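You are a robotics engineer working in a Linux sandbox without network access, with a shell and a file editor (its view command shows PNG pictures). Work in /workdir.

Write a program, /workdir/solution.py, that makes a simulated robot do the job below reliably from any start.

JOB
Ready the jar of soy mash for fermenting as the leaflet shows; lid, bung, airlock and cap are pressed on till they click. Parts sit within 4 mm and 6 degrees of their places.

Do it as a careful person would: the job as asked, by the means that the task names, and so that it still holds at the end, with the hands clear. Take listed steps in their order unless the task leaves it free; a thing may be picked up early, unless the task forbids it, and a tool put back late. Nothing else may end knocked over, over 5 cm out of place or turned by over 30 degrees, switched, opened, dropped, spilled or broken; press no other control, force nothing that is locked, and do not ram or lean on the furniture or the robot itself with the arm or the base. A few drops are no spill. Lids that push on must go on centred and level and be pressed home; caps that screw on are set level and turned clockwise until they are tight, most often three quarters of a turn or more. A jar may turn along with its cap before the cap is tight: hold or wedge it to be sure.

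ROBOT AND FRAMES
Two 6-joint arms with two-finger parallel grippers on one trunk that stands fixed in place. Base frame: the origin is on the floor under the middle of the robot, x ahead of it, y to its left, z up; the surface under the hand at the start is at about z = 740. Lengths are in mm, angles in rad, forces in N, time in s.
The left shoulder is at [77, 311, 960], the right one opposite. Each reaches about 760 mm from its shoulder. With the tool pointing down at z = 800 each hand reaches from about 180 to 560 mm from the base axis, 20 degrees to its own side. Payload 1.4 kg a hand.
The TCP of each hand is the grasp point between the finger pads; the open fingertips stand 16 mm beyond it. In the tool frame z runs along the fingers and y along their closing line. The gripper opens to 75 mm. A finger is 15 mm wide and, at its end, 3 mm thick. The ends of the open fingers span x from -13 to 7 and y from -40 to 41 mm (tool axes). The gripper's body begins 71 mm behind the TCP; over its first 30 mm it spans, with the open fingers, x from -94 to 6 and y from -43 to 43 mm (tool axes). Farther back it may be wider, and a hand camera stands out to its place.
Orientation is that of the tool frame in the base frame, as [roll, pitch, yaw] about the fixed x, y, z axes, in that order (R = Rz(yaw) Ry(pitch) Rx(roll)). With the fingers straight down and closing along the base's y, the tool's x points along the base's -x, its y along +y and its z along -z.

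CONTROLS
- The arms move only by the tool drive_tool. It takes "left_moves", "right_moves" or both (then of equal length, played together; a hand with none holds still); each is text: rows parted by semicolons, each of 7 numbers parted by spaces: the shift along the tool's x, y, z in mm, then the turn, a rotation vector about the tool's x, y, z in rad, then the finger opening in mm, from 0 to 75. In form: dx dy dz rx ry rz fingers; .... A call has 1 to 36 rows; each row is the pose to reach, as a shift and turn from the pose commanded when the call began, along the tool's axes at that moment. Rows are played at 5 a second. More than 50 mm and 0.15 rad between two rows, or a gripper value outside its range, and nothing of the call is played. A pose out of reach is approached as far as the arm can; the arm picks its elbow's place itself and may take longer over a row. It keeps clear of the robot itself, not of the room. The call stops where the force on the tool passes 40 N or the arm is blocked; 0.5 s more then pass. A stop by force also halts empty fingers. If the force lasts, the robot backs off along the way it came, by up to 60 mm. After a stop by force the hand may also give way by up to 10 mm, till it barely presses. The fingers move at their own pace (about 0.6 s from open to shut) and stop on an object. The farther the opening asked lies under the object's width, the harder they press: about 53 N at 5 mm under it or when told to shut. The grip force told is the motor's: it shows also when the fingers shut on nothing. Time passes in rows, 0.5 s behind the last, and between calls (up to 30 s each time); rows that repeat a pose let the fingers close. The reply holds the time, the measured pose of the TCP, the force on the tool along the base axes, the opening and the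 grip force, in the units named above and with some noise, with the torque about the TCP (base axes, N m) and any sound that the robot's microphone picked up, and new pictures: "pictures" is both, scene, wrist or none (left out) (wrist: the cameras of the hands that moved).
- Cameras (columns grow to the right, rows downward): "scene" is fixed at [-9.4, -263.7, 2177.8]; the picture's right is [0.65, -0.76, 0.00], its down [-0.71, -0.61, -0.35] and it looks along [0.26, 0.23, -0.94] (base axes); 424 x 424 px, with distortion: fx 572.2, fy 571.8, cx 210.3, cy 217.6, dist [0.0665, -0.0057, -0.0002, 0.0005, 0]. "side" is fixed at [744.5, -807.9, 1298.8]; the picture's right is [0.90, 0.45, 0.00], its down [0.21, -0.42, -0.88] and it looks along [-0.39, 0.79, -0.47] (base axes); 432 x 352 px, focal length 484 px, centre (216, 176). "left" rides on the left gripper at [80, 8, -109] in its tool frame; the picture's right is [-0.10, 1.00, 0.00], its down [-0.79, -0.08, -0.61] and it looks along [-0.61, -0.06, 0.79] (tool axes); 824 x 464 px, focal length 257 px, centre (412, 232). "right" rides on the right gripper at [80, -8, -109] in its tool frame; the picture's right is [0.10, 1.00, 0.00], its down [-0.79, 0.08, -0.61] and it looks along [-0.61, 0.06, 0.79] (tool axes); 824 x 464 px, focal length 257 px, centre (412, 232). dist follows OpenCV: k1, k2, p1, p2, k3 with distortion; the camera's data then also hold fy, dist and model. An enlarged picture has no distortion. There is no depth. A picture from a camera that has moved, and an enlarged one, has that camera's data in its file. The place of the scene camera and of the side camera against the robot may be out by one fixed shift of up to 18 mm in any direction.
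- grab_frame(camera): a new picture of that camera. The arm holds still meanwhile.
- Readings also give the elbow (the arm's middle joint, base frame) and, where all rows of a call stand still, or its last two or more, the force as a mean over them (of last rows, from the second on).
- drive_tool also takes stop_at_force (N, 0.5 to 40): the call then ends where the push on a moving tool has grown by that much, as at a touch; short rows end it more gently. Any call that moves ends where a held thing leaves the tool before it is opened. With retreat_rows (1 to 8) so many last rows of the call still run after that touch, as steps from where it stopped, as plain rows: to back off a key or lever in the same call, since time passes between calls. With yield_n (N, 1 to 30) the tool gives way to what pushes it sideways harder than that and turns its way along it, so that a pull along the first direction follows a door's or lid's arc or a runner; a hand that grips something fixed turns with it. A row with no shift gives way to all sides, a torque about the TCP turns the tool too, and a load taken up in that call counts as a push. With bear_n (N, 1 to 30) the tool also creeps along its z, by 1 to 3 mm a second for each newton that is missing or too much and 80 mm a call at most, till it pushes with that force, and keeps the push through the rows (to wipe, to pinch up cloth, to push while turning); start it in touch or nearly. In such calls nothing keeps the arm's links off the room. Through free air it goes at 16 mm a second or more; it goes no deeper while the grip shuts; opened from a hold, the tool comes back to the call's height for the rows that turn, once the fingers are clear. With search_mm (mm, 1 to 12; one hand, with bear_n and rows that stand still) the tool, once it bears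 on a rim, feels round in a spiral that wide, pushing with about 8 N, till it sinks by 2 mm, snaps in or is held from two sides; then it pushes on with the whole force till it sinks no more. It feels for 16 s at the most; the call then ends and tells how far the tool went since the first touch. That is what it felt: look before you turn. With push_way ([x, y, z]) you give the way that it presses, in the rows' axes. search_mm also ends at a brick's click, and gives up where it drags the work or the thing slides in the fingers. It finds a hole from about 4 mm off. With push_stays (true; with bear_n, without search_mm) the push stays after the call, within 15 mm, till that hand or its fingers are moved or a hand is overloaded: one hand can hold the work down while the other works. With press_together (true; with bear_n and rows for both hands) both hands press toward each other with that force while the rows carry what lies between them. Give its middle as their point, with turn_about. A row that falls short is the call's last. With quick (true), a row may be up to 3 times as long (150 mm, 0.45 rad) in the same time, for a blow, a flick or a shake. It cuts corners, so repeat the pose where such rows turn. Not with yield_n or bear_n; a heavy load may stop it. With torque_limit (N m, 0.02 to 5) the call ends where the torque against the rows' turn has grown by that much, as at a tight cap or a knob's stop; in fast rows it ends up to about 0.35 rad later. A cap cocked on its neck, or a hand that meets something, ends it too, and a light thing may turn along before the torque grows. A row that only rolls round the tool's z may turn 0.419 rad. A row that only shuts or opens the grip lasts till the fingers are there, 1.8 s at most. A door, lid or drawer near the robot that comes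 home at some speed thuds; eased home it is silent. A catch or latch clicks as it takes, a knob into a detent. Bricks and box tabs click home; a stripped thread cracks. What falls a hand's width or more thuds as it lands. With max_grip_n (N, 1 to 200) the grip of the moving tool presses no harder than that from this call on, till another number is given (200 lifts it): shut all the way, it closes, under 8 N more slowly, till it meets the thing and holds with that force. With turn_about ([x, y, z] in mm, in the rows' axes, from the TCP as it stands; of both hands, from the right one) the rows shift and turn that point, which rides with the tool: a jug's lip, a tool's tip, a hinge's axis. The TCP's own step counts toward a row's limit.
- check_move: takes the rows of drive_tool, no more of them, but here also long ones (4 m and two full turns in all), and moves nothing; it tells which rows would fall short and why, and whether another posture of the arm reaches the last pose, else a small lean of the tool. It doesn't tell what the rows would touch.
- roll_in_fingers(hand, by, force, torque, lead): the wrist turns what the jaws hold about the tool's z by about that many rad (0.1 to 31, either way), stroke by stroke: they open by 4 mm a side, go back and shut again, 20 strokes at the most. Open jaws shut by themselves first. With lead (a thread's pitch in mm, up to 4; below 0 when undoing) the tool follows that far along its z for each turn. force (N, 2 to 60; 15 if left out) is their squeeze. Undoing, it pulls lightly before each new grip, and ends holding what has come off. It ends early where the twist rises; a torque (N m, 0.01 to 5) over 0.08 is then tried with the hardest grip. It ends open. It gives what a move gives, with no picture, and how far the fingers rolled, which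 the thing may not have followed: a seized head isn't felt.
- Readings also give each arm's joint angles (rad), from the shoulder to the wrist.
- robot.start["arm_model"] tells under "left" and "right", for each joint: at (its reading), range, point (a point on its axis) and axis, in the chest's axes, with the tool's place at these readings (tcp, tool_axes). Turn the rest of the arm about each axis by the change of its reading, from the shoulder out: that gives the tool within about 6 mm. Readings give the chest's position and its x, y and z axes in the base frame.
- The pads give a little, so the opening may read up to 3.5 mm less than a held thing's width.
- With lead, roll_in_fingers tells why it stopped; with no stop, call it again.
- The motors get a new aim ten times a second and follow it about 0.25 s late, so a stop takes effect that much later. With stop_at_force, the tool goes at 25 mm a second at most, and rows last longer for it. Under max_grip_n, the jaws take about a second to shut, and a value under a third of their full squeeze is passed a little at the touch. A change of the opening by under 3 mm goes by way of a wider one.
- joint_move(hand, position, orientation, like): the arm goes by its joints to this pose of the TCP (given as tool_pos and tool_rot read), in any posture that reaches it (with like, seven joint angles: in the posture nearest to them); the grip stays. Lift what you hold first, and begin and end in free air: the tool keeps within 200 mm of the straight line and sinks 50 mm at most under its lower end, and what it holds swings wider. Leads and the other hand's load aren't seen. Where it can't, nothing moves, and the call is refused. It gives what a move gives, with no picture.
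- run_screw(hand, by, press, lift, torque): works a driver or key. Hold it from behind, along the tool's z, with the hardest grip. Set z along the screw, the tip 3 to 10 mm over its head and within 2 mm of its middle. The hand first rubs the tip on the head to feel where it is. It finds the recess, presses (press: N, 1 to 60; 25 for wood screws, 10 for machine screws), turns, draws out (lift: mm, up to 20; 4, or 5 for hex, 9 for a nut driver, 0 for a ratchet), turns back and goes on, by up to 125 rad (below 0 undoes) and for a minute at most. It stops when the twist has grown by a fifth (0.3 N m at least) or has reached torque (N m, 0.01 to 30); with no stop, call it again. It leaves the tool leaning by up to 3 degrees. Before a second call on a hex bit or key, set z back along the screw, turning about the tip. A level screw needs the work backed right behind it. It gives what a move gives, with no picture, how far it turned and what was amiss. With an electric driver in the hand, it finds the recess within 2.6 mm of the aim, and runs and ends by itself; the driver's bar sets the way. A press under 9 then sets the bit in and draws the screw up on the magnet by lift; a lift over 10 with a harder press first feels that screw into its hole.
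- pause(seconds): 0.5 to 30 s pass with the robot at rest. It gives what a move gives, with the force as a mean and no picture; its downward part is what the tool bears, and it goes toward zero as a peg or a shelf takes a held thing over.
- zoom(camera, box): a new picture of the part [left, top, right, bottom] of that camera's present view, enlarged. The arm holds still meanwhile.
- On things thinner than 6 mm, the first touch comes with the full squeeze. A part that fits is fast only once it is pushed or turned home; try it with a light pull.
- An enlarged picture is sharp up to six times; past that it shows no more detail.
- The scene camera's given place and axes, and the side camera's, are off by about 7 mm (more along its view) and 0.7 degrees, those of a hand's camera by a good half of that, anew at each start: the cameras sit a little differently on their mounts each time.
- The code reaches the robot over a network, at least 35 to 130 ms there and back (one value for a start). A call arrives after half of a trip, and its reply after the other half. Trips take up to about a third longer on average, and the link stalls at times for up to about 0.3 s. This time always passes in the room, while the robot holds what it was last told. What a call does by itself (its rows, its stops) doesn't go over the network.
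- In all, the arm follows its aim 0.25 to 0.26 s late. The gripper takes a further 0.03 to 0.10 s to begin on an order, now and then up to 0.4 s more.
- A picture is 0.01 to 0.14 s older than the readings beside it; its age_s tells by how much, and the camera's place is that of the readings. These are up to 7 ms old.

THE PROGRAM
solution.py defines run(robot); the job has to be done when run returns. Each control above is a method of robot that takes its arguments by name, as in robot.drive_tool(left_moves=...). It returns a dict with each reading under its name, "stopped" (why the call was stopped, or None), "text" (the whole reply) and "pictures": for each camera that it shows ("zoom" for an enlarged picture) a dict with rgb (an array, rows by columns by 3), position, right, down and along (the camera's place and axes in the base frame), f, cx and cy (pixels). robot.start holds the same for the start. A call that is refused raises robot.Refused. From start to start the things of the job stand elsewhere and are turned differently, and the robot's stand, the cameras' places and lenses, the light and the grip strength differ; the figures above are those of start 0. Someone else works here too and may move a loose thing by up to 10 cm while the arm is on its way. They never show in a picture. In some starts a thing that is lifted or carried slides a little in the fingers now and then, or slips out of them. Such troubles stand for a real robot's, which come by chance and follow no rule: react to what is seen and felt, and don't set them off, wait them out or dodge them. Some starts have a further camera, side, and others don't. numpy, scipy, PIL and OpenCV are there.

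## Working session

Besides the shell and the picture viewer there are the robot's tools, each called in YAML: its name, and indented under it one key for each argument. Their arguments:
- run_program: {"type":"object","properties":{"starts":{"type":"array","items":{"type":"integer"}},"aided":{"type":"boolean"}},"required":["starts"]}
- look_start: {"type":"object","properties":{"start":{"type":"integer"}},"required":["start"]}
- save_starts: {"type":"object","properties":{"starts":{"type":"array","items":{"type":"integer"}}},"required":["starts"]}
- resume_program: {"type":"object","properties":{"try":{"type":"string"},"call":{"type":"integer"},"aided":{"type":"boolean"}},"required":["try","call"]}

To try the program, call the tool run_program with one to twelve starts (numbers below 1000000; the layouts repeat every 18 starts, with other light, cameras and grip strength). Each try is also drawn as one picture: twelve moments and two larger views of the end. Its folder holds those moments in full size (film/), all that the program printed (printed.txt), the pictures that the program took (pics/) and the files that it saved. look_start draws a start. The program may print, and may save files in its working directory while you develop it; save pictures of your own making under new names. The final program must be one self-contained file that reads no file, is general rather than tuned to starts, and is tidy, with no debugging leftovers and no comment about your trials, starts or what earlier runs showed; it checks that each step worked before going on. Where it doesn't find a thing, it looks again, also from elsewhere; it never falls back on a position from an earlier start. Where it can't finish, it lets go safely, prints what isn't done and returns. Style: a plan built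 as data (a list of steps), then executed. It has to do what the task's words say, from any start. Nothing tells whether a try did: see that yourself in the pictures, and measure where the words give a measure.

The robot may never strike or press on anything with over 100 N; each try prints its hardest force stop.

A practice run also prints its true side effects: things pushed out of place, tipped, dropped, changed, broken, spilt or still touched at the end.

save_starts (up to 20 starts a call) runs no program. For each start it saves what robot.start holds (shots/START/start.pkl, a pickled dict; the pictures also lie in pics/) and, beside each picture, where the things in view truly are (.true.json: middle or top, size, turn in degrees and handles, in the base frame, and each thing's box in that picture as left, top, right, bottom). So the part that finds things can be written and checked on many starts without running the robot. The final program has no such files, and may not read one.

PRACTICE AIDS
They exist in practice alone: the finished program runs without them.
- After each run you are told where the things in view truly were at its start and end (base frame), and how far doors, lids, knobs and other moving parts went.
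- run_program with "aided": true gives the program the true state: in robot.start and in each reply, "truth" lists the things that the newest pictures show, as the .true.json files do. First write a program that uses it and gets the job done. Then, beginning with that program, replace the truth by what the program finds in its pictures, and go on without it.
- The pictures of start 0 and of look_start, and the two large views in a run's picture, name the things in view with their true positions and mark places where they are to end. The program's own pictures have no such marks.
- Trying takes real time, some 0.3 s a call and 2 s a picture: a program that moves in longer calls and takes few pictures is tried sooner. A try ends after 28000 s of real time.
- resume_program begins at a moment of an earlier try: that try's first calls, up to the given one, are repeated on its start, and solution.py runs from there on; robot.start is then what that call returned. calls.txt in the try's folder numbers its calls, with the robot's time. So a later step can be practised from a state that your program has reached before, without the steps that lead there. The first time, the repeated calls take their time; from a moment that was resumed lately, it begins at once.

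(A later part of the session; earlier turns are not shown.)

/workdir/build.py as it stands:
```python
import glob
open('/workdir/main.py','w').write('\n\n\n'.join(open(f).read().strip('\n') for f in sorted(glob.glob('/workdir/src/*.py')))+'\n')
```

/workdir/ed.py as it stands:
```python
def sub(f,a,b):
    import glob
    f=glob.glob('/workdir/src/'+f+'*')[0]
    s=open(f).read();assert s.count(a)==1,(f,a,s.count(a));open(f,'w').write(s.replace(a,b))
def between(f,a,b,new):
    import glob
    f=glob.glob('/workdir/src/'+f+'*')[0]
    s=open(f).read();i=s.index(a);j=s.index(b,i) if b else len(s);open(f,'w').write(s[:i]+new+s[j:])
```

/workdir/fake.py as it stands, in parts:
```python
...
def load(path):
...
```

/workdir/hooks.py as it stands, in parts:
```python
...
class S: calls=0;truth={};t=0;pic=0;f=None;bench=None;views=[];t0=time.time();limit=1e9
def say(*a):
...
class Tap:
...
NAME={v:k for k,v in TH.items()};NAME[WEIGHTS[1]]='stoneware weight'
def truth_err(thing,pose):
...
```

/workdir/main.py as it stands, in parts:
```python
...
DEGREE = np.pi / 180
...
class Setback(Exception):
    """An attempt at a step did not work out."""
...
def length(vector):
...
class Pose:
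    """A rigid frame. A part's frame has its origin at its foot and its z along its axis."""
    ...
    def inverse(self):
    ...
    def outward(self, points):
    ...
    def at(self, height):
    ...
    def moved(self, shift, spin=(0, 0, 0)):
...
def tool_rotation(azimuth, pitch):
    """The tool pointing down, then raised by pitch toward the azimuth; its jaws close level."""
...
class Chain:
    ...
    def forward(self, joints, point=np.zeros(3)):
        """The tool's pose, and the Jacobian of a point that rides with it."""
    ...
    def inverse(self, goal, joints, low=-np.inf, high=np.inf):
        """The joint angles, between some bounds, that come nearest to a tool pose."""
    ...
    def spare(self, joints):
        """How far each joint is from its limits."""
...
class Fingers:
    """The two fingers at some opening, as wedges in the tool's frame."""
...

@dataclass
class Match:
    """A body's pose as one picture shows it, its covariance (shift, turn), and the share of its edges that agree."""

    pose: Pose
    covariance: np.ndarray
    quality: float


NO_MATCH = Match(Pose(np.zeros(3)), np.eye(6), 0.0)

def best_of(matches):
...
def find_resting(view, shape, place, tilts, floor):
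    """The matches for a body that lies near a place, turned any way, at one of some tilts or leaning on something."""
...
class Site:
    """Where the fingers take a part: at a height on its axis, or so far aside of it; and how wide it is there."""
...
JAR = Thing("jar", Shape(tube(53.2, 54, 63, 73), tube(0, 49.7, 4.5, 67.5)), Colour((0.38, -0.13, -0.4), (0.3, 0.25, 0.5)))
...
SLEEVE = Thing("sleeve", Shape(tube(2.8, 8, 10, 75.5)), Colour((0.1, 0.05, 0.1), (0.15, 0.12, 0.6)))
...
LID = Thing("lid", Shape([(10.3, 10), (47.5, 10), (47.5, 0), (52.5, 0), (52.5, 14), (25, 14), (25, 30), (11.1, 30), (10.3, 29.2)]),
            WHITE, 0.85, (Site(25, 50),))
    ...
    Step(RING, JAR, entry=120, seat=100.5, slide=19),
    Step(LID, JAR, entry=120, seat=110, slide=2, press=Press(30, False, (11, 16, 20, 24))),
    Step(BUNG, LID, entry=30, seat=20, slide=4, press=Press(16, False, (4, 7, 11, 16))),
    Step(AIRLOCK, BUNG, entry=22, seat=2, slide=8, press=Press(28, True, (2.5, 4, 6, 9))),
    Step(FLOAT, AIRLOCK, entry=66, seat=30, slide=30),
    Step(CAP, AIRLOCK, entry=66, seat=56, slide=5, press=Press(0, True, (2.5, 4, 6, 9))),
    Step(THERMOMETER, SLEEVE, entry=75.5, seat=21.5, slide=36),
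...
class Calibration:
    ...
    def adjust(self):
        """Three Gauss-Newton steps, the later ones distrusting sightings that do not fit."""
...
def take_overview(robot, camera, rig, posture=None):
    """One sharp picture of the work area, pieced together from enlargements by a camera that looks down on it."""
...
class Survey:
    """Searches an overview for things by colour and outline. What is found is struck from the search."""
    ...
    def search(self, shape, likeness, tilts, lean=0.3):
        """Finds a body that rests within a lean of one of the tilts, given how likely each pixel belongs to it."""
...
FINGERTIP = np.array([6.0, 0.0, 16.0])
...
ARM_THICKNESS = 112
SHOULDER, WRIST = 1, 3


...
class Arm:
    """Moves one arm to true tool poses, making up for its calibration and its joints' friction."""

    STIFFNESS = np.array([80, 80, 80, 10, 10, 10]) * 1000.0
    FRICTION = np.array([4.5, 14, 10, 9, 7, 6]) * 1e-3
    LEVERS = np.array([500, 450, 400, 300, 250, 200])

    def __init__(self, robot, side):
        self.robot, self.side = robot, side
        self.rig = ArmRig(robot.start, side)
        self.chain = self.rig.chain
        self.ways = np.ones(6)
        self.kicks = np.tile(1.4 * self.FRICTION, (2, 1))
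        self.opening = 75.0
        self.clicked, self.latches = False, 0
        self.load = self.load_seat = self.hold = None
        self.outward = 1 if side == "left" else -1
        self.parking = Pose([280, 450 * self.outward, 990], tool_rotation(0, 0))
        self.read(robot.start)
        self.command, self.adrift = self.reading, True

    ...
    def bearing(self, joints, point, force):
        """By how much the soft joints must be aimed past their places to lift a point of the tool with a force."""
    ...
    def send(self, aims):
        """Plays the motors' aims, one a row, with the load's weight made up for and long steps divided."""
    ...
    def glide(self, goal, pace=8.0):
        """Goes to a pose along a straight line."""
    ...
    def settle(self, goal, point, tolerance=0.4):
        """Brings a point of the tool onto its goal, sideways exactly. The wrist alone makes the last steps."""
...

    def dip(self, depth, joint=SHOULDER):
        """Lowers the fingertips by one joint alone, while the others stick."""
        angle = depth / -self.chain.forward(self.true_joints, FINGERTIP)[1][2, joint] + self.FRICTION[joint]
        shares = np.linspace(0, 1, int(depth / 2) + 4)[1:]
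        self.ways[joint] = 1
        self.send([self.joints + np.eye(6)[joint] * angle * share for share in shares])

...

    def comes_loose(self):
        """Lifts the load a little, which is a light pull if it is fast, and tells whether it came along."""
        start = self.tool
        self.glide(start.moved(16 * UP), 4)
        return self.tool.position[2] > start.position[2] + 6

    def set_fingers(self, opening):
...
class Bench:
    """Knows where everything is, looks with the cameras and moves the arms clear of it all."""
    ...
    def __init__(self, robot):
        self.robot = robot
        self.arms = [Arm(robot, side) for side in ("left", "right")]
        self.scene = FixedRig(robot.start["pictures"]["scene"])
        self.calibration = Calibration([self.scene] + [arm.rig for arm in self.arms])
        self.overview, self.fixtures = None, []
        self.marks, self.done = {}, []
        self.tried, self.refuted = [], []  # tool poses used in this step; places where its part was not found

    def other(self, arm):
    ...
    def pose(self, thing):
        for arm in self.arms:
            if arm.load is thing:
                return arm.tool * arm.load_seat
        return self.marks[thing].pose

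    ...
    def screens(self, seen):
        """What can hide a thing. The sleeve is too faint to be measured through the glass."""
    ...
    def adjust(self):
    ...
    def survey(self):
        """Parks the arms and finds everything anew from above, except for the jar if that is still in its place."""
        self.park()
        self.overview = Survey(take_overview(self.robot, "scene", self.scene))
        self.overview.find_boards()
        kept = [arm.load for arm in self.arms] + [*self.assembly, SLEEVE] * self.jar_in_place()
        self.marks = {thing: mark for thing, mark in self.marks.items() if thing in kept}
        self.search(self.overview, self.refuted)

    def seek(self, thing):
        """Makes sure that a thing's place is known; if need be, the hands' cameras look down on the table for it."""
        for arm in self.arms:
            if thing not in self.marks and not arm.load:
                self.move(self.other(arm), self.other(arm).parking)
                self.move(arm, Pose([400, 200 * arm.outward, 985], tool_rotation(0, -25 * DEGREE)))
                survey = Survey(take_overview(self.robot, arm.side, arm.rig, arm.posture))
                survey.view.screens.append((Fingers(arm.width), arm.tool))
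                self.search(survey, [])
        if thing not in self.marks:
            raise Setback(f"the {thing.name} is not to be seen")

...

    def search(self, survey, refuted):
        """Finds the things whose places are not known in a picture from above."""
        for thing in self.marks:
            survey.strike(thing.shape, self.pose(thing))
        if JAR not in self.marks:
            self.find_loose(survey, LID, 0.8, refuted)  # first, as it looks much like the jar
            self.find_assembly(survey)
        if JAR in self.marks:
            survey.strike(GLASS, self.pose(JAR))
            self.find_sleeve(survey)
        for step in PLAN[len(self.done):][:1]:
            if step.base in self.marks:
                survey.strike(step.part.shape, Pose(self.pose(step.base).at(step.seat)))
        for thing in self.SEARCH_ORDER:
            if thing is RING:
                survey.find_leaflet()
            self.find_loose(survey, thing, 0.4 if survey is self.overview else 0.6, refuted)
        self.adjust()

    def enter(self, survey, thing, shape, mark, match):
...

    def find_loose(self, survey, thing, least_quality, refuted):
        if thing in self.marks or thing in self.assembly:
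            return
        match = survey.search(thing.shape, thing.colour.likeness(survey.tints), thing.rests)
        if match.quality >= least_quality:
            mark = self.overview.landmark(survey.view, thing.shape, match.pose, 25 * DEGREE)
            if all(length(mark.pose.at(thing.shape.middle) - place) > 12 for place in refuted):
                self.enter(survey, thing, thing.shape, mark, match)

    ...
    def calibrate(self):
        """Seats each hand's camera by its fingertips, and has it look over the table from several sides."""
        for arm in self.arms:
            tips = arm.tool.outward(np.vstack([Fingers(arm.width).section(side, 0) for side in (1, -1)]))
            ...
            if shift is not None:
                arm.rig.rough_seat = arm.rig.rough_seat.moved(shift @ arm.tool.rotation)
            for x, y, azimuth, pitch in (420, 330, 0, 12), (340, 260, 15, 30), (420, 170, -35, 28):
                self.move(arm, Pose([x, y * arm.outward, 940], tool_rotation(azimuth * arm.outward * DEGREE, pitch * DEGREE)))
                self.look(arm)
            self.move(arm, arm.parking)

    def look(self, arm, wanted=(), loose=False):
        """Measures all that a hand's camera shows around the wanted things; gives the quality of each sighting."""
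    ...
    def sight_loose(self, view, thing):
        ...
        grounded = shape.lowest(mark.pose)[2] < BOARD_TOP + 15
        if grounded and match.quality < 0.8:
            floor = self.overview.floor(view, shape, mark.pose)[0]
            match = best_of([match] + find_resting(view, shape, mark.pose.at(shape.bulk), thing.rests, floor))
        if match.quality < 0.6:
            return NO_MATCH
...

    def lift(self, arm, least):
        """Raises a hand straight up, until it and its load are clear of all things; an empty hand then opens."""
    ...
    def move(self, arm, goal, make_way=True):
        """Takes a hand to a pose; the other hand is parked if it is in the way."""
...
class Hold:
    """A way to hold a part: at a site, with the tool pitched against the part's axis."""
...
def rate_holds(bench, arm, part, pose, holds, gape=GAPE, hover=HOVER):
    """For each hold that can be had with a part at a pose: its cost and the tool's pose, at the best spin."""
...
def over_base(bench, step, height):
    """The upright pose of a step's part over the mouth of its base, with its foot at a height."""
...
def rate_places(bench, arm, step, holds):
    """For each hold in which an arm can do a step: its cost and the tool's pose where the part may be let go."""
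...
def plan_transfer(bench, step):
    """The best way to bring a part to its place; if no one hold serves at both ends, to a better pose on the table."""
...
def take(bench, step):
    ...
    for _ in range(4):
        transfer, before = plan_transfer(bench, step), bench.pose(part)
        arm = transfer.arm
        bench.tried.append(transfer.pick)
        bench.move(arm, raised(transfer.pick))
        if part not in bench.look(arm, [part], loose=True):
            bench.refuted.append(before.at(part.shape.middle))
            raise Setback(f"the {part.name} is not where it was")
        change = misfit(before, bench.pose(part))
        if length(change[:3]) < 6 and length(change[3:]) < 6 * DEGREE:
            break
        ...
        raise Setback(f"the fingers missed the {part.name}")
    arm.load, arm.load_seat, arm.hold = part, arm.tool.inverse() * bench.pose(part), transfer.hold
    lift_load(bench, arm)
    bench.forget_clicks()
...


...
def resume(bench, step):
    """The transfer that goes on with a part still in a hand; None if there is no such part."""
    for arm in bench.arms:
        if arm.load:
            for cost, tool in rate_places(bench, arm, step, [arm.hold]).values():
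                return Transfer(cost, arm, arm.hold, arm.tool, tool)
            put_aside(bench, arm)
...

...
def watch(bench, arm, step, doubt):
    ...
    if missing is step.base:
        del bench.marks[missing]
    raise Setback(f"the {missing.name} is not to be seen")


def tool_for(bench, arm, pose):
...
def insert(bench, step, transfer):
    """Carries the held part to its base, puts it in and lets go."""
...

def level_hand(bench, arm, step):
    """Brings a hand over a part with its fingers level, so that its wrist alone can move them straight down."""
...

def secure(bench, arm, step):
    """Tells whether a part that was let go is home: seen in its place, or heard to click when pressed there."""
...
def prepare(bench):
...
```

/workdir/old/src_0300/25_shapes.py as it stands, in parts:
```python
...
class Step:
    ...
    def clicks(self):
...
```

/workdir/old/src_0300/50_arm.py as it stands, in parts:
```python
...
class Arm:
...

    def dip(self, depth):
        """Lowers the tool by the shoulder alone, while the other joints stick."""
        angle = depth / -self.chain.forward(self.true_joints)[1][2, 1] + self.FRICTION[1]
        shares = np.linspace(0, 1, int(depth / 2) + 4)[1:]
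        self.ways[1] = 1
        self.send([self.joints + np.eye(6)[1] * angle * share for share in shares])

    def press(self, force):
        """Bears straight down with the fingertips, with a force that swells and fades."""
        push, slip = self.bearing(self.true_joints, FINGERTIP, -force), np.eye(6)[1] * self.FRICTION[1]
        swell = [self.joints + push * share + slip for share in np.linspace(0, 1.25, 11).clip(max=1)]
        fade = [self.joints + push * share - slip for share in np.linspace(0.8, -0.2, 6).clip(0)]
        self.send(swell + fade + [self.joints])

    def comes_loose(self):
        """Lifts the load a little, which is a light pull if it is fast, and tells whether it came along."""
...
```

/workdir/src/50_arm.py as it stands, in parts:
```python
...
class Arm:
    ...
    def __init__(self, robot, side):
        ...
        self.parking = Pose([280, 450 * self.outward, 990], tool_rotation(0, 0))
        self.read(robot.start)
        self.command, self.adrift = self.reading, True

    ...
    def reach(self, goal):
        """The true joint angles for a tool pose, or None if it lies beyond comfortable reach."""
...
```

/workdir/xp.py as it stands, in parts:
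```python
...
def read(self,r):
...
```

```bash
cd /workdir; cat > /tmp/e.py <<'EOF'
from ed import *
between('25','@dataclass\nclass Press:','@dataclass\nclass Step:','''@dataclass
class Press:
    """How a part is pressed till it clicks: at which height on it, with the fingers how far apart, and the forces to try."""

    height: float
    span: float
    forces: tuple


''')
sub('25','Press(30, False,','Press(30, 30,')
sub('25','Press(16, False,','Press(22, 16,')
sub('25','Press(28, True,','Press(56, 0,')
sub('25','Press(0, True,','Press(14, 0,')
sub('50','SHOULDER, WRIST = 1, 3\n','')
sub('50','''    LEVERS = np.array([500, 450, 400, 300, 250, 200])
''','''    LEVERS = np.array([500, 450, 400, 300, 250, 200])
    SHOULDER = np.eye(6)[1]
''')
between('50','    def dip(self','    def comes_loose','''    def dip(self, depth):
        """Lowers the fingertips by the shoulder alone, while the other joints stick."""
        rate = -self.chain.forward(self.true_joints, FINGERTIP)[1][2] @ self.SHOULDER
        step = self.SHOULDER * (depth / rate + self.FRICTION)
        self.ways[self.SHOULDER > 0] = 1
        self.send([self.joints + step * share for share in np.linspace(0, 1, int(depth / 2) + 4)[1:]])

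    def press(self, force):
        """Bears straight down with the fingertips, led by the shoulder, with a force that swells and fades."""
        push, slip = self.bearing(self.true_joints, FINGERTIP, -force), self.SHOULDER * self.FRICTION
        swell = [self.joints + push * share + slip for share in np.linspace(0, 1.25, 11).clip(max=1)]
        fade = [self.joints + push * share - slip for share in np.linspace(0.8, -0.2, 6).clip(0)]
        self.send(swell + fade + [self.joints])

''')
between('80','def level_hand(','def secure(','''def poise(bench, arm, step):
    """Brings a hand over a part at the pitch at which its fingertips can reach into a cup, unless it stands so."""
    hold = Hold(Site(step.part.shape.height + 20, step.press.span), 36 * DEGREE)
    if abs(np.pi - arm.tool.tilt - hold.pitch) > 10 * DEGREE:
        for _, tool in rate_holds(bench, arm, step.part, over_base(bench, step, step.seat), [hold], hover=25).values():
            bench.move(arm, tool)
            bench.look(arm, [step.part, step.base])


def press_home(bench, arm, step):
    """Presses on the middle of a part with the fingertips, harder each time, until it clicks.

    A grip or a push off the middle could pry the bung loose at the moment when a part above it snaps in.
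    """
    poise(bench, arm, step)
    arm.set_fingers(step.press.span)
    for height, tolerance in (step.part.shape.height + 9, 1.5), (step.press.height + 3, 0.6):
        over = arm.tool.moved(bench.pose(step.part).at(height) - arm.tool.outward(FINGERTIP))
        arm.glide(over, 4)
        arm.settle(over, FINGERTIP, tolerance)
    arm.dip(arm.tool.outward(FINGERTIP)[2] - over_base(bench, step, step.seat).at(step.press.height)[2])
    for force in step.press.forces:
        if not bench.clicked:
            with contextlib.suppress(Setback):
                arm.press(force)
    bench.lift(arm, 20)


''')
sub('60','''        if grounded and match.quality < 0.8:
            floor = self.overview.floor(view, shape, mark.pose)[0]
            match = best_of([match] + find_resting(view, shape, mark.pose.at(shape.bulk), thing.rests, floor))
''','''        if grounded and (match.quality < 0.8 or len(thing.rests) > 1):
            floor = self.overview.floor(view, shape, mark.pose)[0]
            rival = best_of(find_resting(view, shape, mark.pose.at(shape.bulk), thing.rests, floor))
            match = rival if rival.quality > match.quality + 0.03 else match
''')
sub('60','''        self.search(self.overview, self.refuted)
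''','''        self.search(self.overview)
''')
sub('60','self.search(survey, [])','self.search(survey)')
sub('60','def search(self, survey, refuted):','def search(self, survey):')
sub('60','self.find_loose(survey, LID, 0.8, refuted)','self.find_loose(survey, LID, 0.8)')
sub('60','''else 0.6, refuted)
        self.adjust()
''','''else 0.6)
        self.suspect = None
        self.adjust()
''')
sub('60','def find_loose(self, survey, thing, least_quality, refuted):','def find_loose(self, survey, thing, least_quality):')
sub('60','''            if all(length(mark.pose.at(thing.shape.middle) - place) > 12 for place in refuted):
''','''            if self.suspect is None or length(mark.pose.at(thing.shape.middle) - self.suspect) > 12:
''')
sub('60','''        self.tried, self.refuted = [], []  # tool poses used in this step; places where its part was not found
''','''        self.tried = []  # the tool poses used in this step
        self.suspect = None  # a place that a close look has not borne out; the next search passes it over
''')
sub('60','self.tried, self.refuted = [], []','self.tried = []')
sub('80','''        transfer, before = plan_transfer(bench, step), bench.pose(part)
        arm = transfer.arm
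''','''        before = bench.pose(part)
        bench.suspect = before.at(part.shape.middle)
        transfer = plan_transfer(bench, step)
        arm = transfer.arm
''')
sub('80','''            bench.refuted.append(before.at(part.shape.middle))
            raise Setback(f"the {part.name} is not where it was")
''','''            raise Setback(f"the {part.name} is not where it was")
        bench.suspect = None
''')
sub('80','''    arm.load, arm.load_seat, arm.hold = part, arm.tool.inverse() * bench.pose(part), transfer.hold
''','''    arm.load, arm.load_seat, arm.hold, arm.misses = part, arm.tool.inverse() * bench.pose(part), transfer.hold, 0
''')
sub('80','''    """The transfer that goes on with a part still in a hand; None if there is no such part."""
    for arm in bench.arms:
        if arm.load:
            for cost, tool in rate_places(bench, arm, step, [arm.hold]).values():
''','''    """The transfer that goes on with a part still in a hand. One that cannot be fitted, or made out, is laid down."""
    for arm in bench.arms:
        if arm.load:
            for cost, tool in rate_places(bench, arm, step, [arm.hold] if arm.misses < 2 else []).values():
''')
sub('80','''        del bench.marks[missing]
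    raise''','''        del bench.marks[missing]
    else:
        arm.misses += 1
    raise''')
sub('50','''        self.load = self.load_seat = self.hold = None
''','''        self.load = self.load_seat = self.hold = None
        self.misses = 0  # how often the cameras have failed to make out the load
''')
EOF
python3 /tmp/e.py && python3 build.py; grep -n "refuted\|WRIST\|SHOULDER\|\.level" hooks.py xp.py fake.py t25.py t11.py t24.py main.py; cat hooks.py; cat fake.py
```

```text
hooks.py:90:def after_survey(r,bench,survey,refuted):
main.py:1041:    SHOULDER = np.eye(6)[1]
main.py:1193:        rate = -self.chain.forward(self.true_joints, FINGERTIP)[1][2] @ self.SHOULDER
main.py:1194:        step = self.SHOULDER * (depth / rate + self.FRICTION)
main.py:1195:        self.ways[self.SHOULDER > 0] = 1
main.py:1200:        push, slip = self.bearing(self.true_joints, FINGERTIP, -force), self.SHOULDER * self.FRICTION
"""dev harness: tracing, overlays, checkpoints"""
import os,sys,pickle,time,traceback,re,functools
os.environ['OMP_NUM_THREADS']='1'
import numpy as np,cv2
import main
from main import *
from ld import draw,TH,rough
np.set_printoptions(precision=1,suppress=True,linewidth=200)
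cv2.setNumThreads(1)
class S: calls=0;truth={};t=0;pic=0;f=None;bench=None;views=[];t0=time.time();limit=1e9
def say(*a):
    if S.f is None: S.f=open('trace.txt','w')
    print('[%d %.0f]'%(S.calls,S.t),*a,file=S.f,flush=True)
class Tap:
    def __init__(s,robot,start=None): s._r=robot;s.start=start or robot.start;s.Refused=robot.Refused;s.note(robot.start)
    def note(s,r):
        S.t=r.get('time_s',S.t)
        if r.get('truth'): S.truth=r['truth']
    def __getattr__(s,n):
        f=getattr(s._r,n)
        def g(**k):
            try: r=f(**k)
            except s.Refused as e: say('REFUSED',n,e);raise
            S.calls+=1;s.note(r);S.last=r
            ex=[l for l in r['text'].split('\n') if l.strip() and not re.match(r'\s*(time_s|left_|right_|chest|\(|picture|zoom)',l)]
            if r['stopped'] or (ex and n!='zoom' and any(w in r['text'] for w in('sound','click','thud','heard','short'))): say('CALL',n,r['stopped'],[e for e in ex if 'joints allow' not in e])
            return r
        return g
NAME={v:k for k,v in TH.items()};NAME[WEIGHTS[1]]='stoneware weight'
def truth_err(thing,pose):
    T=[t for t in S.truth if t['name']==NAME.get(thing)]
    if not T: return ''
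    c=lambda t:(rough(t).at(thing.shape.height/2) if thing is JAR else np.array(t['centre']))
    t=min(T,key=lambda t:length(c(t)-pose.at(thing.shape.height/2)))
    return 'vsTruth %s tilt %.1f/%.1f'%(pose.at(thing.shape.height/2)-c(t),pose.tilt/DEGREE,t['tilt'])
def wrap(owner,name,after=None,before=None):
    f=getattr(owner,name)
    @functools.wraps(f)
    def g(*a,**k):
        if before: before(*a,**k)
        r=f(*a,**k)
        if after: after(r,*a,**k)
        return r
    setattr(owner,name,g)
FITS=[]
def note_fit(m,bench,view,thing,guess): FITS.append((view,thing,guess,m,list(view.screens)))
for _n in 'sight','sight_loose':
    def _mk(f):
        def g(bench,view,thing):
            guess=bench.marks[thing].pose;m=f(bench,view,thing);note_fit(m,bench,view,thing,guess);return m
        return g
    setattr(Bench,_n,_mk(getattr(Bench,_n)))
def after_photo(v,*a): S.view=v;S.rgb=v.rgb
wrap(Bench,'photograph',after_photo)
def after_look(found,bench,arm,wanted=(),*a,**k):
    v=S.view;v.rgb=S.rgb;img=v.rgb.copy();S.pic+=1;nm={t.shape:t for t in bench.marks};out=[]
    for view,t,guess,m,scr in FITS:
        view.screens=scr
        if t in found: draw(view,[(t.shape,bench.marks[t].pose)],img,sp=7)
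        elif t in wanted: draw(view,[(t.shape,guess)],img,col=(0,0,255),sp=7)
        out.append('%s%s q%.2f'%('' if t in found else '!',t.name[-7:],m.quality)+(' d%s'%(bench.marks[t].pose.position-guess.position) if t in wanted else ''))
    cv2.imwrite('L%03d.jpg'%S.pic,cv2.cvtColor(img[::-1,::-1],cv2.COLOR_RGB2BGR),[1,88])
    pickle.dump([dict(pic=dict(rgb=cv2.imencode('.png',v.rgb)[1],f=v.focal,c=v.centre),pose=v.pose)]+[dict(name=t.name,guess=g,match=m,screens=[(nm[b].name if b in nm else b if isinstance(b,Fingers) else 'PALM' if b is PALM else 'GLASS' if b is GLASS else 'CAM',p) for b,p in scr]) for _,t,g,m,scr in FITS],open('L%03d.pkl'%S.pic,'wb'))
    v.rgb=None
    say('look L%03d'%S.pic,arm.side[0],'; '.join(out));FITS.clear()
    for t in wanted:
        if t in found and S.last.get('truth') and arm.side==S.worker: say('      ',t.name[-7:],truth_err(t,bench.marks[t].pose))
S.worker=''
wrap(Bench,'look',after_look,lambda *a,**k:FITS.clear())
def desc(t): z=t.axis;return '%s az%.0f p%.0f'%(t.position.round(),np.arctan2(z[1],z[0])/DEGREE,np.arccos(np.clip(-z[2],-1,1))/DEGREE)
def after_plan(T,bench,step,*a,**k): S.worker=T.arm.side;say('plan',step.part.name,T.arm.side,'final' if T.final else 'STAGE','c%.1f h%.0f ph%.0f'%(T.cost,T.hold.site.height,T.hold.pitch/DEGREE),desc(T.pick),'->',desc(T.place))
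wrap(main,'plan_transfer',after_plan)
wrap(Arm,'set_fingers',lambda r,arm,o,**k:say('fingers %.0f -> %.1f'%(o,arm.width),'tool',arm.tool.position,'F',arm.force))
def before_press(arm,*a): S.z=arm.tool.position
wrap(Arm,'press',lambda r,arm,f,*a:say('press',f,'moved',arm.tool.position-S.z,'F',arm.force,'clicked',arm.clicked),before_press)
def before_settle(*a,**k): S.c0=S.calls
KF=[]
def before_kick(arm,step): S.kj=arm.joints.copy();S.kk=arm.kicks.copy()
def after_kick(r,arm,step):
    if not KF: KF.append(open('kicks.txt','w'))
    print(S.calls,arm.side[0],arm.load.name[-6:].strip() if arm.load else '-',*(step*1e3).round(1),'|',*((arm.joints-S.kj)*1e3).round(1),'|',*(S.kk[(step>0).astype(int),np.arange(6)]*1e3).round(1),file=KF[0],flush=True)
wrap(Arm,'kick',after_kick,before_kick)
wrap(Arm,'comes_loose',lambda r,arm:say('comes_loose',r,arm.tool.position-S.z),lambda arm:before_press(arm,0))
wrap(Arm,'settle',lambda r,arm,goal,point=np.zeros(3),*a,**k:say('settle n=%d'%(S.calls-S.c0),(arm.tool*Pose(point)).step_to(goal*Pose(point))*[1,1,1,57,57,57]),before_settle)
def rel(bench,step,h): return misfit(over_base(bench,step,h),bench.pose(step.part))*[1,1,1,57,57,57]
wrap(main,'watch',lambda r,bench,arm,step,*a,**k:say('   held-vs-entry',rel(bench,step,step.entry)[:5]))
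wrap(main,'lower',lambda r,bench,arm,step:say('lower',r,'vs seat',rel(bench,step,step.seat)[:5],'F',arm.force))
wrap(main,'check',lambda r,bench,arm,step,*a:say('CHECK',step.part.name,a,r,rel(bench,step,step.seat)[:5] if step.part in bench.marks else 'unseen'))
wrap(Arm,'dip',lambda r,arm,d,*a:say('dip %.1f'%d,'moved',arm.tool.position-S.z,'F',arm.force),before_press)
def after_survey(r,bench,survey,refuted):
    v=survey.view;img=v.rgb.copy();scr=v.screens;v.screens=[];draw(v,[(t.shape,bench.pose(t)) for t in bench.marks],img);S.pic+=1;v.screens=scr
    cv2.imwrite('S%03d.jpg'%S.pic,cv2.cvtColor(img,cv2.COLOR_RGB2BGR),[1,85]);pickle.dump(dict(rgb=cv2.imencode('.png',v.rgb)[1],f=v.focal,c=v.centre,pose=v.pose,truth=S.truth,done=len(bench.done),marks={t.name:bench.pose(t) for t in bench.marks}),open('S%03d.pkl'%S.pic,'wb'))
    say('survey S%03d'%S.pic,'missing',[t.name for t in bench.SEARCH_ORDER+[JAR,SLEEVE] if t not in bench.marks])
wrap(Bench,'search',after_survey)
wrap(Bench,'jar_in_place',lambda r,b:say('jar_in_place',r))
def after_cal(r,bench):
    S.truth=bench.robot.start.get('truth',[])
    for t,m in bench.marks.items():
        if t in NAME: say('   ',t.name[-8:],truth_err(t,m.pose))
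wrap(Bench,'calibrate',after_cal)
_init=Setback.__init__
def sb(self,*a):
    say('SETBACK',*a);Exception.__init__(self,*a)
    if time.time()-S.t0>S.limit: raise KeyboardInterrupt
Setback.__init__=sb
SHARED={id(o):n for n,o in [*vars(main).items(),*[('WEIGHTS[%d]'%i,w) for i,w in enumerate(WEIGHTS)],*[('PLAN[%d]'%i,w) for i,w in enumerate(PLAN)]] if isinstance(o,(Thing,Shape,Step))}
SHARED.update({id(eval(n).shape):n+'.shape' for n in list(SHARED.values()) if isinstance(eval(n),Thing)})
class P(pickle.Pickler):
    def persistent_id(s,o):
        if isinstance(o,Tap): return 'ROBOT'
        if isinstance(o,np.ndarray) and o.ndim>=2 and o.size>100000: return 'np.zeros((2,2,3))'
        return SHARED.get(id(o))
def checkpoint(bench,step):
    n=len(bench.done);say('=== STEP',n,step.part.name,'real %.0f cpu %.0f'%(time.time()-S.t0,time.process_time()))
    if not os.path.exists('ck%d.pkl'%n):
        with open('ck%d.pkl'%n,'wb') as f: pickle.dump((S.calls,S.pic,bench.robot.start),f);P(f).dump(bench)
    if n>=S.stop: raise KeyboardInterrupt
wrap(main,'fit',before=checkpoint)
def restore(path,robot):
    with open(path,'rb') as f:
        S.calls,S.pic,start=pickle.load(f);ROBOT=Tap(robot,start)
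        class U(pickle.Unpickler):
            def persistent_load(s,n): return ROBOT if n=='ROBOT' else eval(n)
        b=U(f).load()
        for a in b.arms: a.rig.chain=a.chain=Chain(start,a.side)
        b.adjust()
        return b
def go(robot,resume=None,stop=99,limit=3000):
    S.stop=stop;S.limit=limit
    try:
        if resume:
            b=restore(resume,robot);carry_out(b,PLAN[len(b.done):]);report(b,persist(b,finish))
        else: main.run(Tap(robot))
    except KeyboardInterrupt: pass
    except Exception: say(traceback.format_exc());print(traceback.format_exc()[-300:])
    say('END real %.0f cpu %.0f'%(time.time()-S.t0,time.process_time()))
import hooks
from hooks import *
class Fake:
    Refused=KeyError;start={}
ROWS=[]
def fake_send(self,aims,**o):
    self.joints=aims[-1].copy();ROWS.append(np.array(aims))
def load(path):
    Arm.send=fake_send;Arm.anchor=lambda s:None;S.f=sys.stdout
    return restore('/workdir/runs/'+path,Fake())
```

```bash
cd /workdir; sed -i 's/def after_survey(r,bench,survey,refuted)/def after_survey(r,bench,survey)/' hooks.py; sed -i 's/        b.adjust()\n        return b/XX/' hooks.py; python3 - <<'EOF'
s=open('hooks.py').read()
s=s.replace("        b.adjust()\n        return b","        b.suspect=None\n        for a in b.arms: a.misses=0\n        b.adjust()\n        return b")
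open('hooks.py','w').write(s)
EOF
grep -n "search(" t25.py; sed -n '/def centre_press/,$p' xp.py; cat > t26.py <<'EOF'
from fake import *
b=load('037_start190/ck7.pkl')
a=b.arms[1]
for z in 900,940,980,1020:
  for x,y in (300,300),(380,300),(460,250),(380,100):
    out=[]
    for p in (-30,-20,-10,0):
        g=Pose([x,-y,z],tool_rotation(0,p*DEGREE));j=a.reach(g)
        out.append('%5s'%('-' if j is None else '%.2f'%a.chain.spare(j).min()))
    print(z,x,y,out,(g*a.rig.seat).position)
EOF
python3 t26.py
```

```text
def centre_press(B,arm,height=55,span=0,bias=(0,0),off=(0,0,0),forces=(4,7,11)):
    top=B.pose(AIRLOCK).at(height+2)+off;over=arm.tool.moved(top+3*UP-arm.tool.outward(FINGERTIP))
    arm.set_fingers(span);arm.glide(over.moved(18*UP));arm.settle(over.moved(15*UP),FINGERTIP,1.5);arm.glide(over,4);arm.settle(over,FINGERTIP,0.6);S.p0=over;rep(arm,'over')
    arm.dip(arm.tool.outward(FINGERTIP)[2]-top[2]+2);rep(arm,'dip')
    for f in forces:
        if B.clicked: break
        arm.press(f);rep(arm,'press%g'%f)
    arm.glide(raised(arm.tool,35),6);arm.set_fingers(75);rep(arm,'up');B.forget_clicks()
900 300 300 ['    -', ' 0.22', ' 0.38', ' 0.54'] [ 215.3 -305.3 1014.8]
900 380 300 ['    -', '    -', ' 0.25', ' 0.46'] [ 295.3 -305.3 1014.8]
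900 460 250 ['    -', '    -', '    -', ' 0.27'] [ 375.3 -255.3 1014.8]
900 380 100 ['    -', '    -', ' 0.14', ' 0.36'] [ 295.3 -105.3 1014.8]
940 300 300 ['    -', '    -', ' 0.23', ' 0.38'] [ 215.3 -305.3 1054.8]
940 380 300 ['    -', '    -', ' 0.11', ' 0.31'] [ 295.3 -305.3 1054.8]
940 460 250 ['    -', '    -', '    -', ' 0.11'] [ 375.3 -255.3 1054.8]
940 380 100 ['    -', '    -', '    -', ' 0.21'] [ 295.3 -105.3 1054.8]
980 300 300 ['    -', '    -', '    -', ' 0.22'] [ 215.3 -305.3 1094.8]
980 380 300 ['    -', '    -', '    -', ' 0.16'] [ 295.3 -305.3 1094.8]
980 460 250 ['    -', '    -', '    -', '    -'] [ 375.3 -255.3 1094.8]
980 380 100 ['    -', '    -', '    -', '    -'] [ 295.3 -105.3 1094.8]
1020 300 300 ['    -', '    -', '    -', '    -'] [ 215.3 -305.3 1134.8]
1020 380 300 ['    -', '    -', '    -', '    -'] [ 295.3 -305.3 1134.8]
1020 460 250 ['    -', '    -', '    -', '    -'] [ 375.3 -255.3 1134.8]
1020 380 100 ['    -', '    -', '    -', '    -'] [ 295.3 -105.3 1134.8]
```

```bash
cd /workdir; cat > /tmp/e.py <<'EOF'
from ed import *
sub('50','''        self.read(robot.start)
''','''        self.lookouts = [Pose([x, y * self.outward, 940], tool_rotation(azimuth * self.outward * DEGREE, pitch * DEGREE))
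                         for x, y, azimuth, pitch in ((420, 330, 0, 12), (340, 260, 15, 30), (420, 170, -35, 28))]
        self.read(robot.start)
''')
between('60','''        for arm in self.arms:
            if thing not in self.marks and not arm.load:''','''        if thing not in self.marks:
            raise Setback(f"the {thing.name} is not to be seen")''','''        for arm, lookout in [(arm, arm.lookouts[i]) for i in range(3) for arm in self.arms if not arm.load]:
            if thing not in self.marks:
                self.move(self.other(arm), self.other(arm).parking)
                self.move(arm, lookout)
                survey = Survey(take_overview(self.robot, arm.side, arm.rig, arm.posture))
                survey.view.screens.append((Fingers(arm.width), arm.tool))
                self.search(survey)
''')
between('60','''            for x, y, azimuth, pitch in (420''','''                self.look(arm)''','''            for lookout in arm.lookouts:
                self.move(arm, lookout)
''')
EOF
python3 /tmp/e.py; python3 build.py
python3 - <<'EOF'
s=open('/workdir/hooks.py').read()
s=s.replace("        for a in b.arms: a.misses=0\n","        for a in b.arms: a.misses=0;a.lookouts=[Pose([x,y*a.outward,940],tool_rotation(az*a.outward*DEGREE,p*DEGREE)) for x,y,az,p in ((420,330,0,12),(340,260,15,30),(420,170,-35,28))]\n")
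open('/workdir/hooks.py','w').write(s)
EOF
cat > solution.py <<'EOF'
import sys;sys.path.insert(0,'/workdir')
import hooks
from hooks import *
def run(robot):
    b=Bench(Tap(robot));prepare(b);T=robot.start['truth'];full=dict(b.marks)
    for arm in b.arms:
        for lookout in arm.lookouts:
            b.marks=dict(full);b.move(b.other(arm),b.other(arm).parking);b.move(arm,lookout)
            b.marks={t:m for t,m in full.items() if t in (JAR,SLEEVE)}
            t0=time.process_time();c0=S.calls
            try:
                survey=Survey(take_overview(b.robot,arm.side,arm.rig,arm.posture));survey.view.screens.append((Fingers(arm.width),arm.tool));b.search(survey)
            except Exception: say(traceback.format_exc())
            say('cpu %.0f calls %d'%(time.process_time()-t0,S.calls-c0));S.truth=T
            for t,m in b.marks.items():
                if t in NAME and t is not JAR: say('   ',t.name[-8:],truth_err(t,m.pose))
EOF
cat dev_solution.py
```

```text
import sys,os
os.environ['OMP_NUM_THREADS']='1'
sys.path.insert(0,'/workdir')
import hooks
def run(robot): hooks.go(robot)
```

run_program:
  starts: [190,183]
  aided: true

```text
start 190: the program ran to its end; ended at 204 s after 68 calls; force stops 0; side effects: none; picture: runs/044_start190/film.png
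truly, at the start (base frame, mm): mash jar middle [519.0, 40.0, 800.0], turned 64.0 degrees; pressing plate middle [611.0, 422.0, 769.0], turned 101.0 degrees; stoneware weight middle [423.0, 385.0, 758.0], turned -90.0 degrees; stoneware weight middle [423.0, 295.0, 758.0], turned -90.0 degrees; sealing ring middle [518.0, 215.0, 754.0], turned -90.0 degrees; airlock float middle [397.0, -361.0, 754.0], turned 150.0 degrees; dial thermometer middle [231.0, -136.0, 774.0], turned -81.0 degrees; jar lid middle [503.0, -126.0, 765.0], turned -87.0 degrees; bored bung middle [383.0, -116.0, 761.0], turned -173.0 degrees; airlock middle [461.0, -325.0, 783.0], turned -82.0 degrees; airlock cap middle [372.0, -287.0, 755.0], turned -20.0 degrees; weight board middle [483.0, 290.0, 745.0], turned -90.0 degrees; airlock board middle [469.0, -207.0, 765.0], turned -87.0 degrees
truly, at the end (base frame, mm): mash jar middle [519.0, 40.0, 800.0], turned 64.0 degrees; pressing plate middle [611.0, 422.0, 769.0], turned 101.0 degrees; stoneware weight middle [423.0, 385.0, 758.0], turned -90.0 degrees; stoneware weight middle [423.0, 295.0, 758.0], turned -90.0 degrees; sealing ring middle [518.0, 215.0, 754.0], turned -90.0 degrees; airlock float middle [397.0, -361.0, 754.0], turned 150.0 degrees; dial thermometer middle [231.0, -136.0, 774.0], turned -81.0 degrees; jar lid middle [503.0, -126.0, 765.0], turned -87.0 degrees; bored bung middle [383.0, -116.0, 761.0], turned -173.0 degrees; airlock middle [461.0, -325.0, 783.0], turned -82.0 degrees; airlock cap middle [372.0, -287.0, 755.0], turned -20.0 degrees; airlock board middle [469.0, -207.0, 765.0], turned -87.0 degrees; weight board middle [483.0, 290.0, 745.0], turned -90.0 degrees; jar leaflet middle [730.0, 73.0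, 873.0], turned -91.0 degrees

start 183: the program ran to its end; ended at 212 s after 66 calls; force stops 0; side effects: none; picture: runs/044_start183/film.png
truly, at the start (base frame, mm): mash jar middle [554.0, 52.0, 800.0], turned -83.0 degrees; pressing plate middle [676.0, 345.0, 763.0], turned 27.0 degrees; stoneware weight middle [473.0, 385.0, 758.0], turned -90.0 degrees; stoneware weight middle [473.0, 295.0, 758.0], turned -90.0 degrees; sealing ring middle [568.0, 215.0, 754.0], turned -90.0 degrees; airlock float middle [464.0, -41.0, 754.0], turned 8.0 degrees; dial thermometer middle [623.0, -342.0, 766.0], turned 174.0 degrees; jar lid middle [614.0, -125.0, 765.0], turned 91.0 degrees; bored bung middle [460.0, -213.0, 761.0], turned -100.0 degrees; airlock middle [399.0, -134.0, 773.0], turned 116.0 degrees; airlock cap middle [396.0, -312.0, 747.0], turned 179.0 degrees; weight board middle [533.0, 290.0, 745.0], turned -90.0 degrees
truly, at the end (base frame, mm): mash jar middle [554.0, 52.0, 800.0], turned -83.0 degrees; pressing plate middle [676.0, 345.0, 763.0], turned 27.0 degrees; stoneware weight middle [473.0, 385.0, 758.0], turned -90.0 degrees; stoneware weight middle [473.0, 295.0, 758.0], turned -90.0 degrees; sealing ring middle [568.0, 215.0, 754.0], turned -90.0 degrees; airlock float middle [464.0, -41.0, 754.0], turned 8.0 degrees; dial thermometer middle [623.0, -342.0, 766.0], turned 174.0 degrees; jar lid middle [614.0, -125.0, 765.0], turned 91.0 degrees; bored bung middle [460.0, -213.0, 761.0], turned -100.0 degrees; airlock middle [399.0, -134.0, 773.0], turned 116.0 degrees; airlock cap middle [396.0, -312.0, 747.0], turned 179.0 degrees; airlock board middle [533.0, -210.0, 765.0], turned -90.0 degrees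; weight board middle [533.0, 290.0, 745.0], turned -90.0 degrees; jar leaflet middle [789.0, 47.0, 873.0], turned -89.0 degrees
```

```bash
cd /workdir; grep -v "look L" runs/044_start190/trace.txt | sed -n '14,200p' | cut -c1-170; python3 -c "
import cv2,numpy as np
ims=[cv2.imread('runs/044_start190/'+f) for f in sorted(__import__('os').listdir('runs/044_start190')) if f.startswith('S') and f.endswith('jpg')][1:]
print([i.shape for i in ims])
ims=[cv2.resize(i[::-1,::-1],(800,450)) for i in ims]
cv2.imwrite('/tmp/a.png',np.vstack([np.hstack([ims[i],ims[i+3]]) for i in range(3)]))"
```

```text
[41 87] survey S008 missing ['lid', 'cap', 'float', 'bung', 'high post', 'low post', 'airlock']
[41 87] cpu 24 calls 5
[41 87]     ng plate vsTruth [ 9.9 -7.6 -1.7] tilt 5.2/8.0
[41 87]     ing ring vsTruth [ 5.8 -5.7  0.5] tilt 0.2/0.0
[41 87]     t weight vsTruth [12.3 -4.9 -0. ] tilt 0.1/0.0
[41 87]     d weight vsTruth [13.4 -5.  -0. ] tilt 0.1/0.0
[41 87]     rmometer vsTruth [410.6 382.7 -21.2] tilt 71.8/180.0
[45 116] survey S009 missing ['lid', 'cap', 'float', 'bung', 'high post', 'low post', 'airlock', 'thermometer']
[45 116] cpu 21 calls 3
[45 116]     ng plate vsTruth [12.  -7.8  1.2] tilt 11.3/8.0
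[45 116]     ing ring vsTruth [ 1.3 -5.3  0.5] tilt 0.3/0.0
[45 116]     t weight vsTruth [13.  -5.4 -0. ] tilt 0.0/0.0
[45 116]     d weight vsTruth [11.9 -4.9 -0. ] tilt 0.1/0.0
[51 142] Traceback (most recent call last):
  File "solution.py", line 12, in run
    survey=Survey(take_overview(b.robot,arm.side,arm.rig,arm.posture));survey.view.screens.append((Fingers(arm.width),arm.tool));b.search(survey)
  File "/workdir/main.py", line 895, in __init__
    table = np.vstack(largest_patches(self.thick(CLOTH.likeness(self.tints) * self.free > 0.7, 15), 20000 / self.grain ** 2))
    return _nx.concatenate(arrs, 0, dtype=dtype, casting=casting)
           ~~~~~~~~~~~~~~~^^^^^^^^^^^^^^^^^^^^^^^^^^^^^^^^^^^^^^^
ValueError: need at least one array to concatenate

[51 142] cpu 1 calls 5
[58 151] survey S010 missing ['pressing plate', 'sealing ring', 'first weight', 'second weight', 'cap', 'float', 'thermometer']
[58 151] cpu 22 calls 5
[58 151]     lid vsTruth [ 8.3 -5.5 -0. ] tilt 0.0/0.0
[58 151]     bung vsTruth [ 8.3 -4.2 -0. ] tilt 0.0/0.0
[58 151]     airlock vsTruth [ 4.7 -4.6 -0. ] tilt 0.3/0.0
[62 178] survey S011 missing ['pressing plate', 'sealing ring', 'first weight', 'second weight', 'thermometer']
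[62 178] cpu 22 calls 3
[62 178]     lid vsTruth [11.1 -5.1 -0. ] tilt 0.0/0.0
[62 178]     cap vsTruth [14.5 -7.7 -6.6] tilt 8.6/25.0
[62 178]     float vsTruth [ 9.3 -6.  -0.8] tilt 0.4/0.0
[62 178]     bung vsTruth [10.3 -4.1 -0. ] tilt 0.0/0.0
[62 178]     airlock vsTruth [ 7.3 -4.6 -0. ] tilt 0.2/0.0
[68 204] survey S012 missing ['cap', 'float', 'airlock', 'thermometer']
[68 204] cpu 25 calls 5
[68 204]     lid vsTruth [ 8.5 -4.2 -0. ] tilt 0.1/0.0
[68 204]     ng plate vsTruth [  7.6 -17.9   2.5] tilt 7.7/8.0
[68 204]     ing ring vsTruth [ 7.6 -8.6  0.6] tilt 0.2/0.0
[68 204]     t weight vsTruth [12.1 -3.6 -0. ] tilt 0.1/0.0
[68 204]     d weight vsTruth [12.9 -3.7 -0. ] tilt 0.0/0.0
[68 204]     bung vsTruth [ 8.7 -3.4 -0. ] tilt 0.0/0.0
[(536, 1332, 3), (374, 1174, 3), (534, 1329, 3), (393, 1261, 3), (507, 1244, 3)]Traceback (most recent call last):
  File "<string>", line 6, in <module>
    cv2.imwrite('/tmp/a.png',np.vstack([np.hstack([ims[i],ims[i+3]]) for i in range(3)]))
                                                          ~~~^^^^^
IndexError: list index out of range
```

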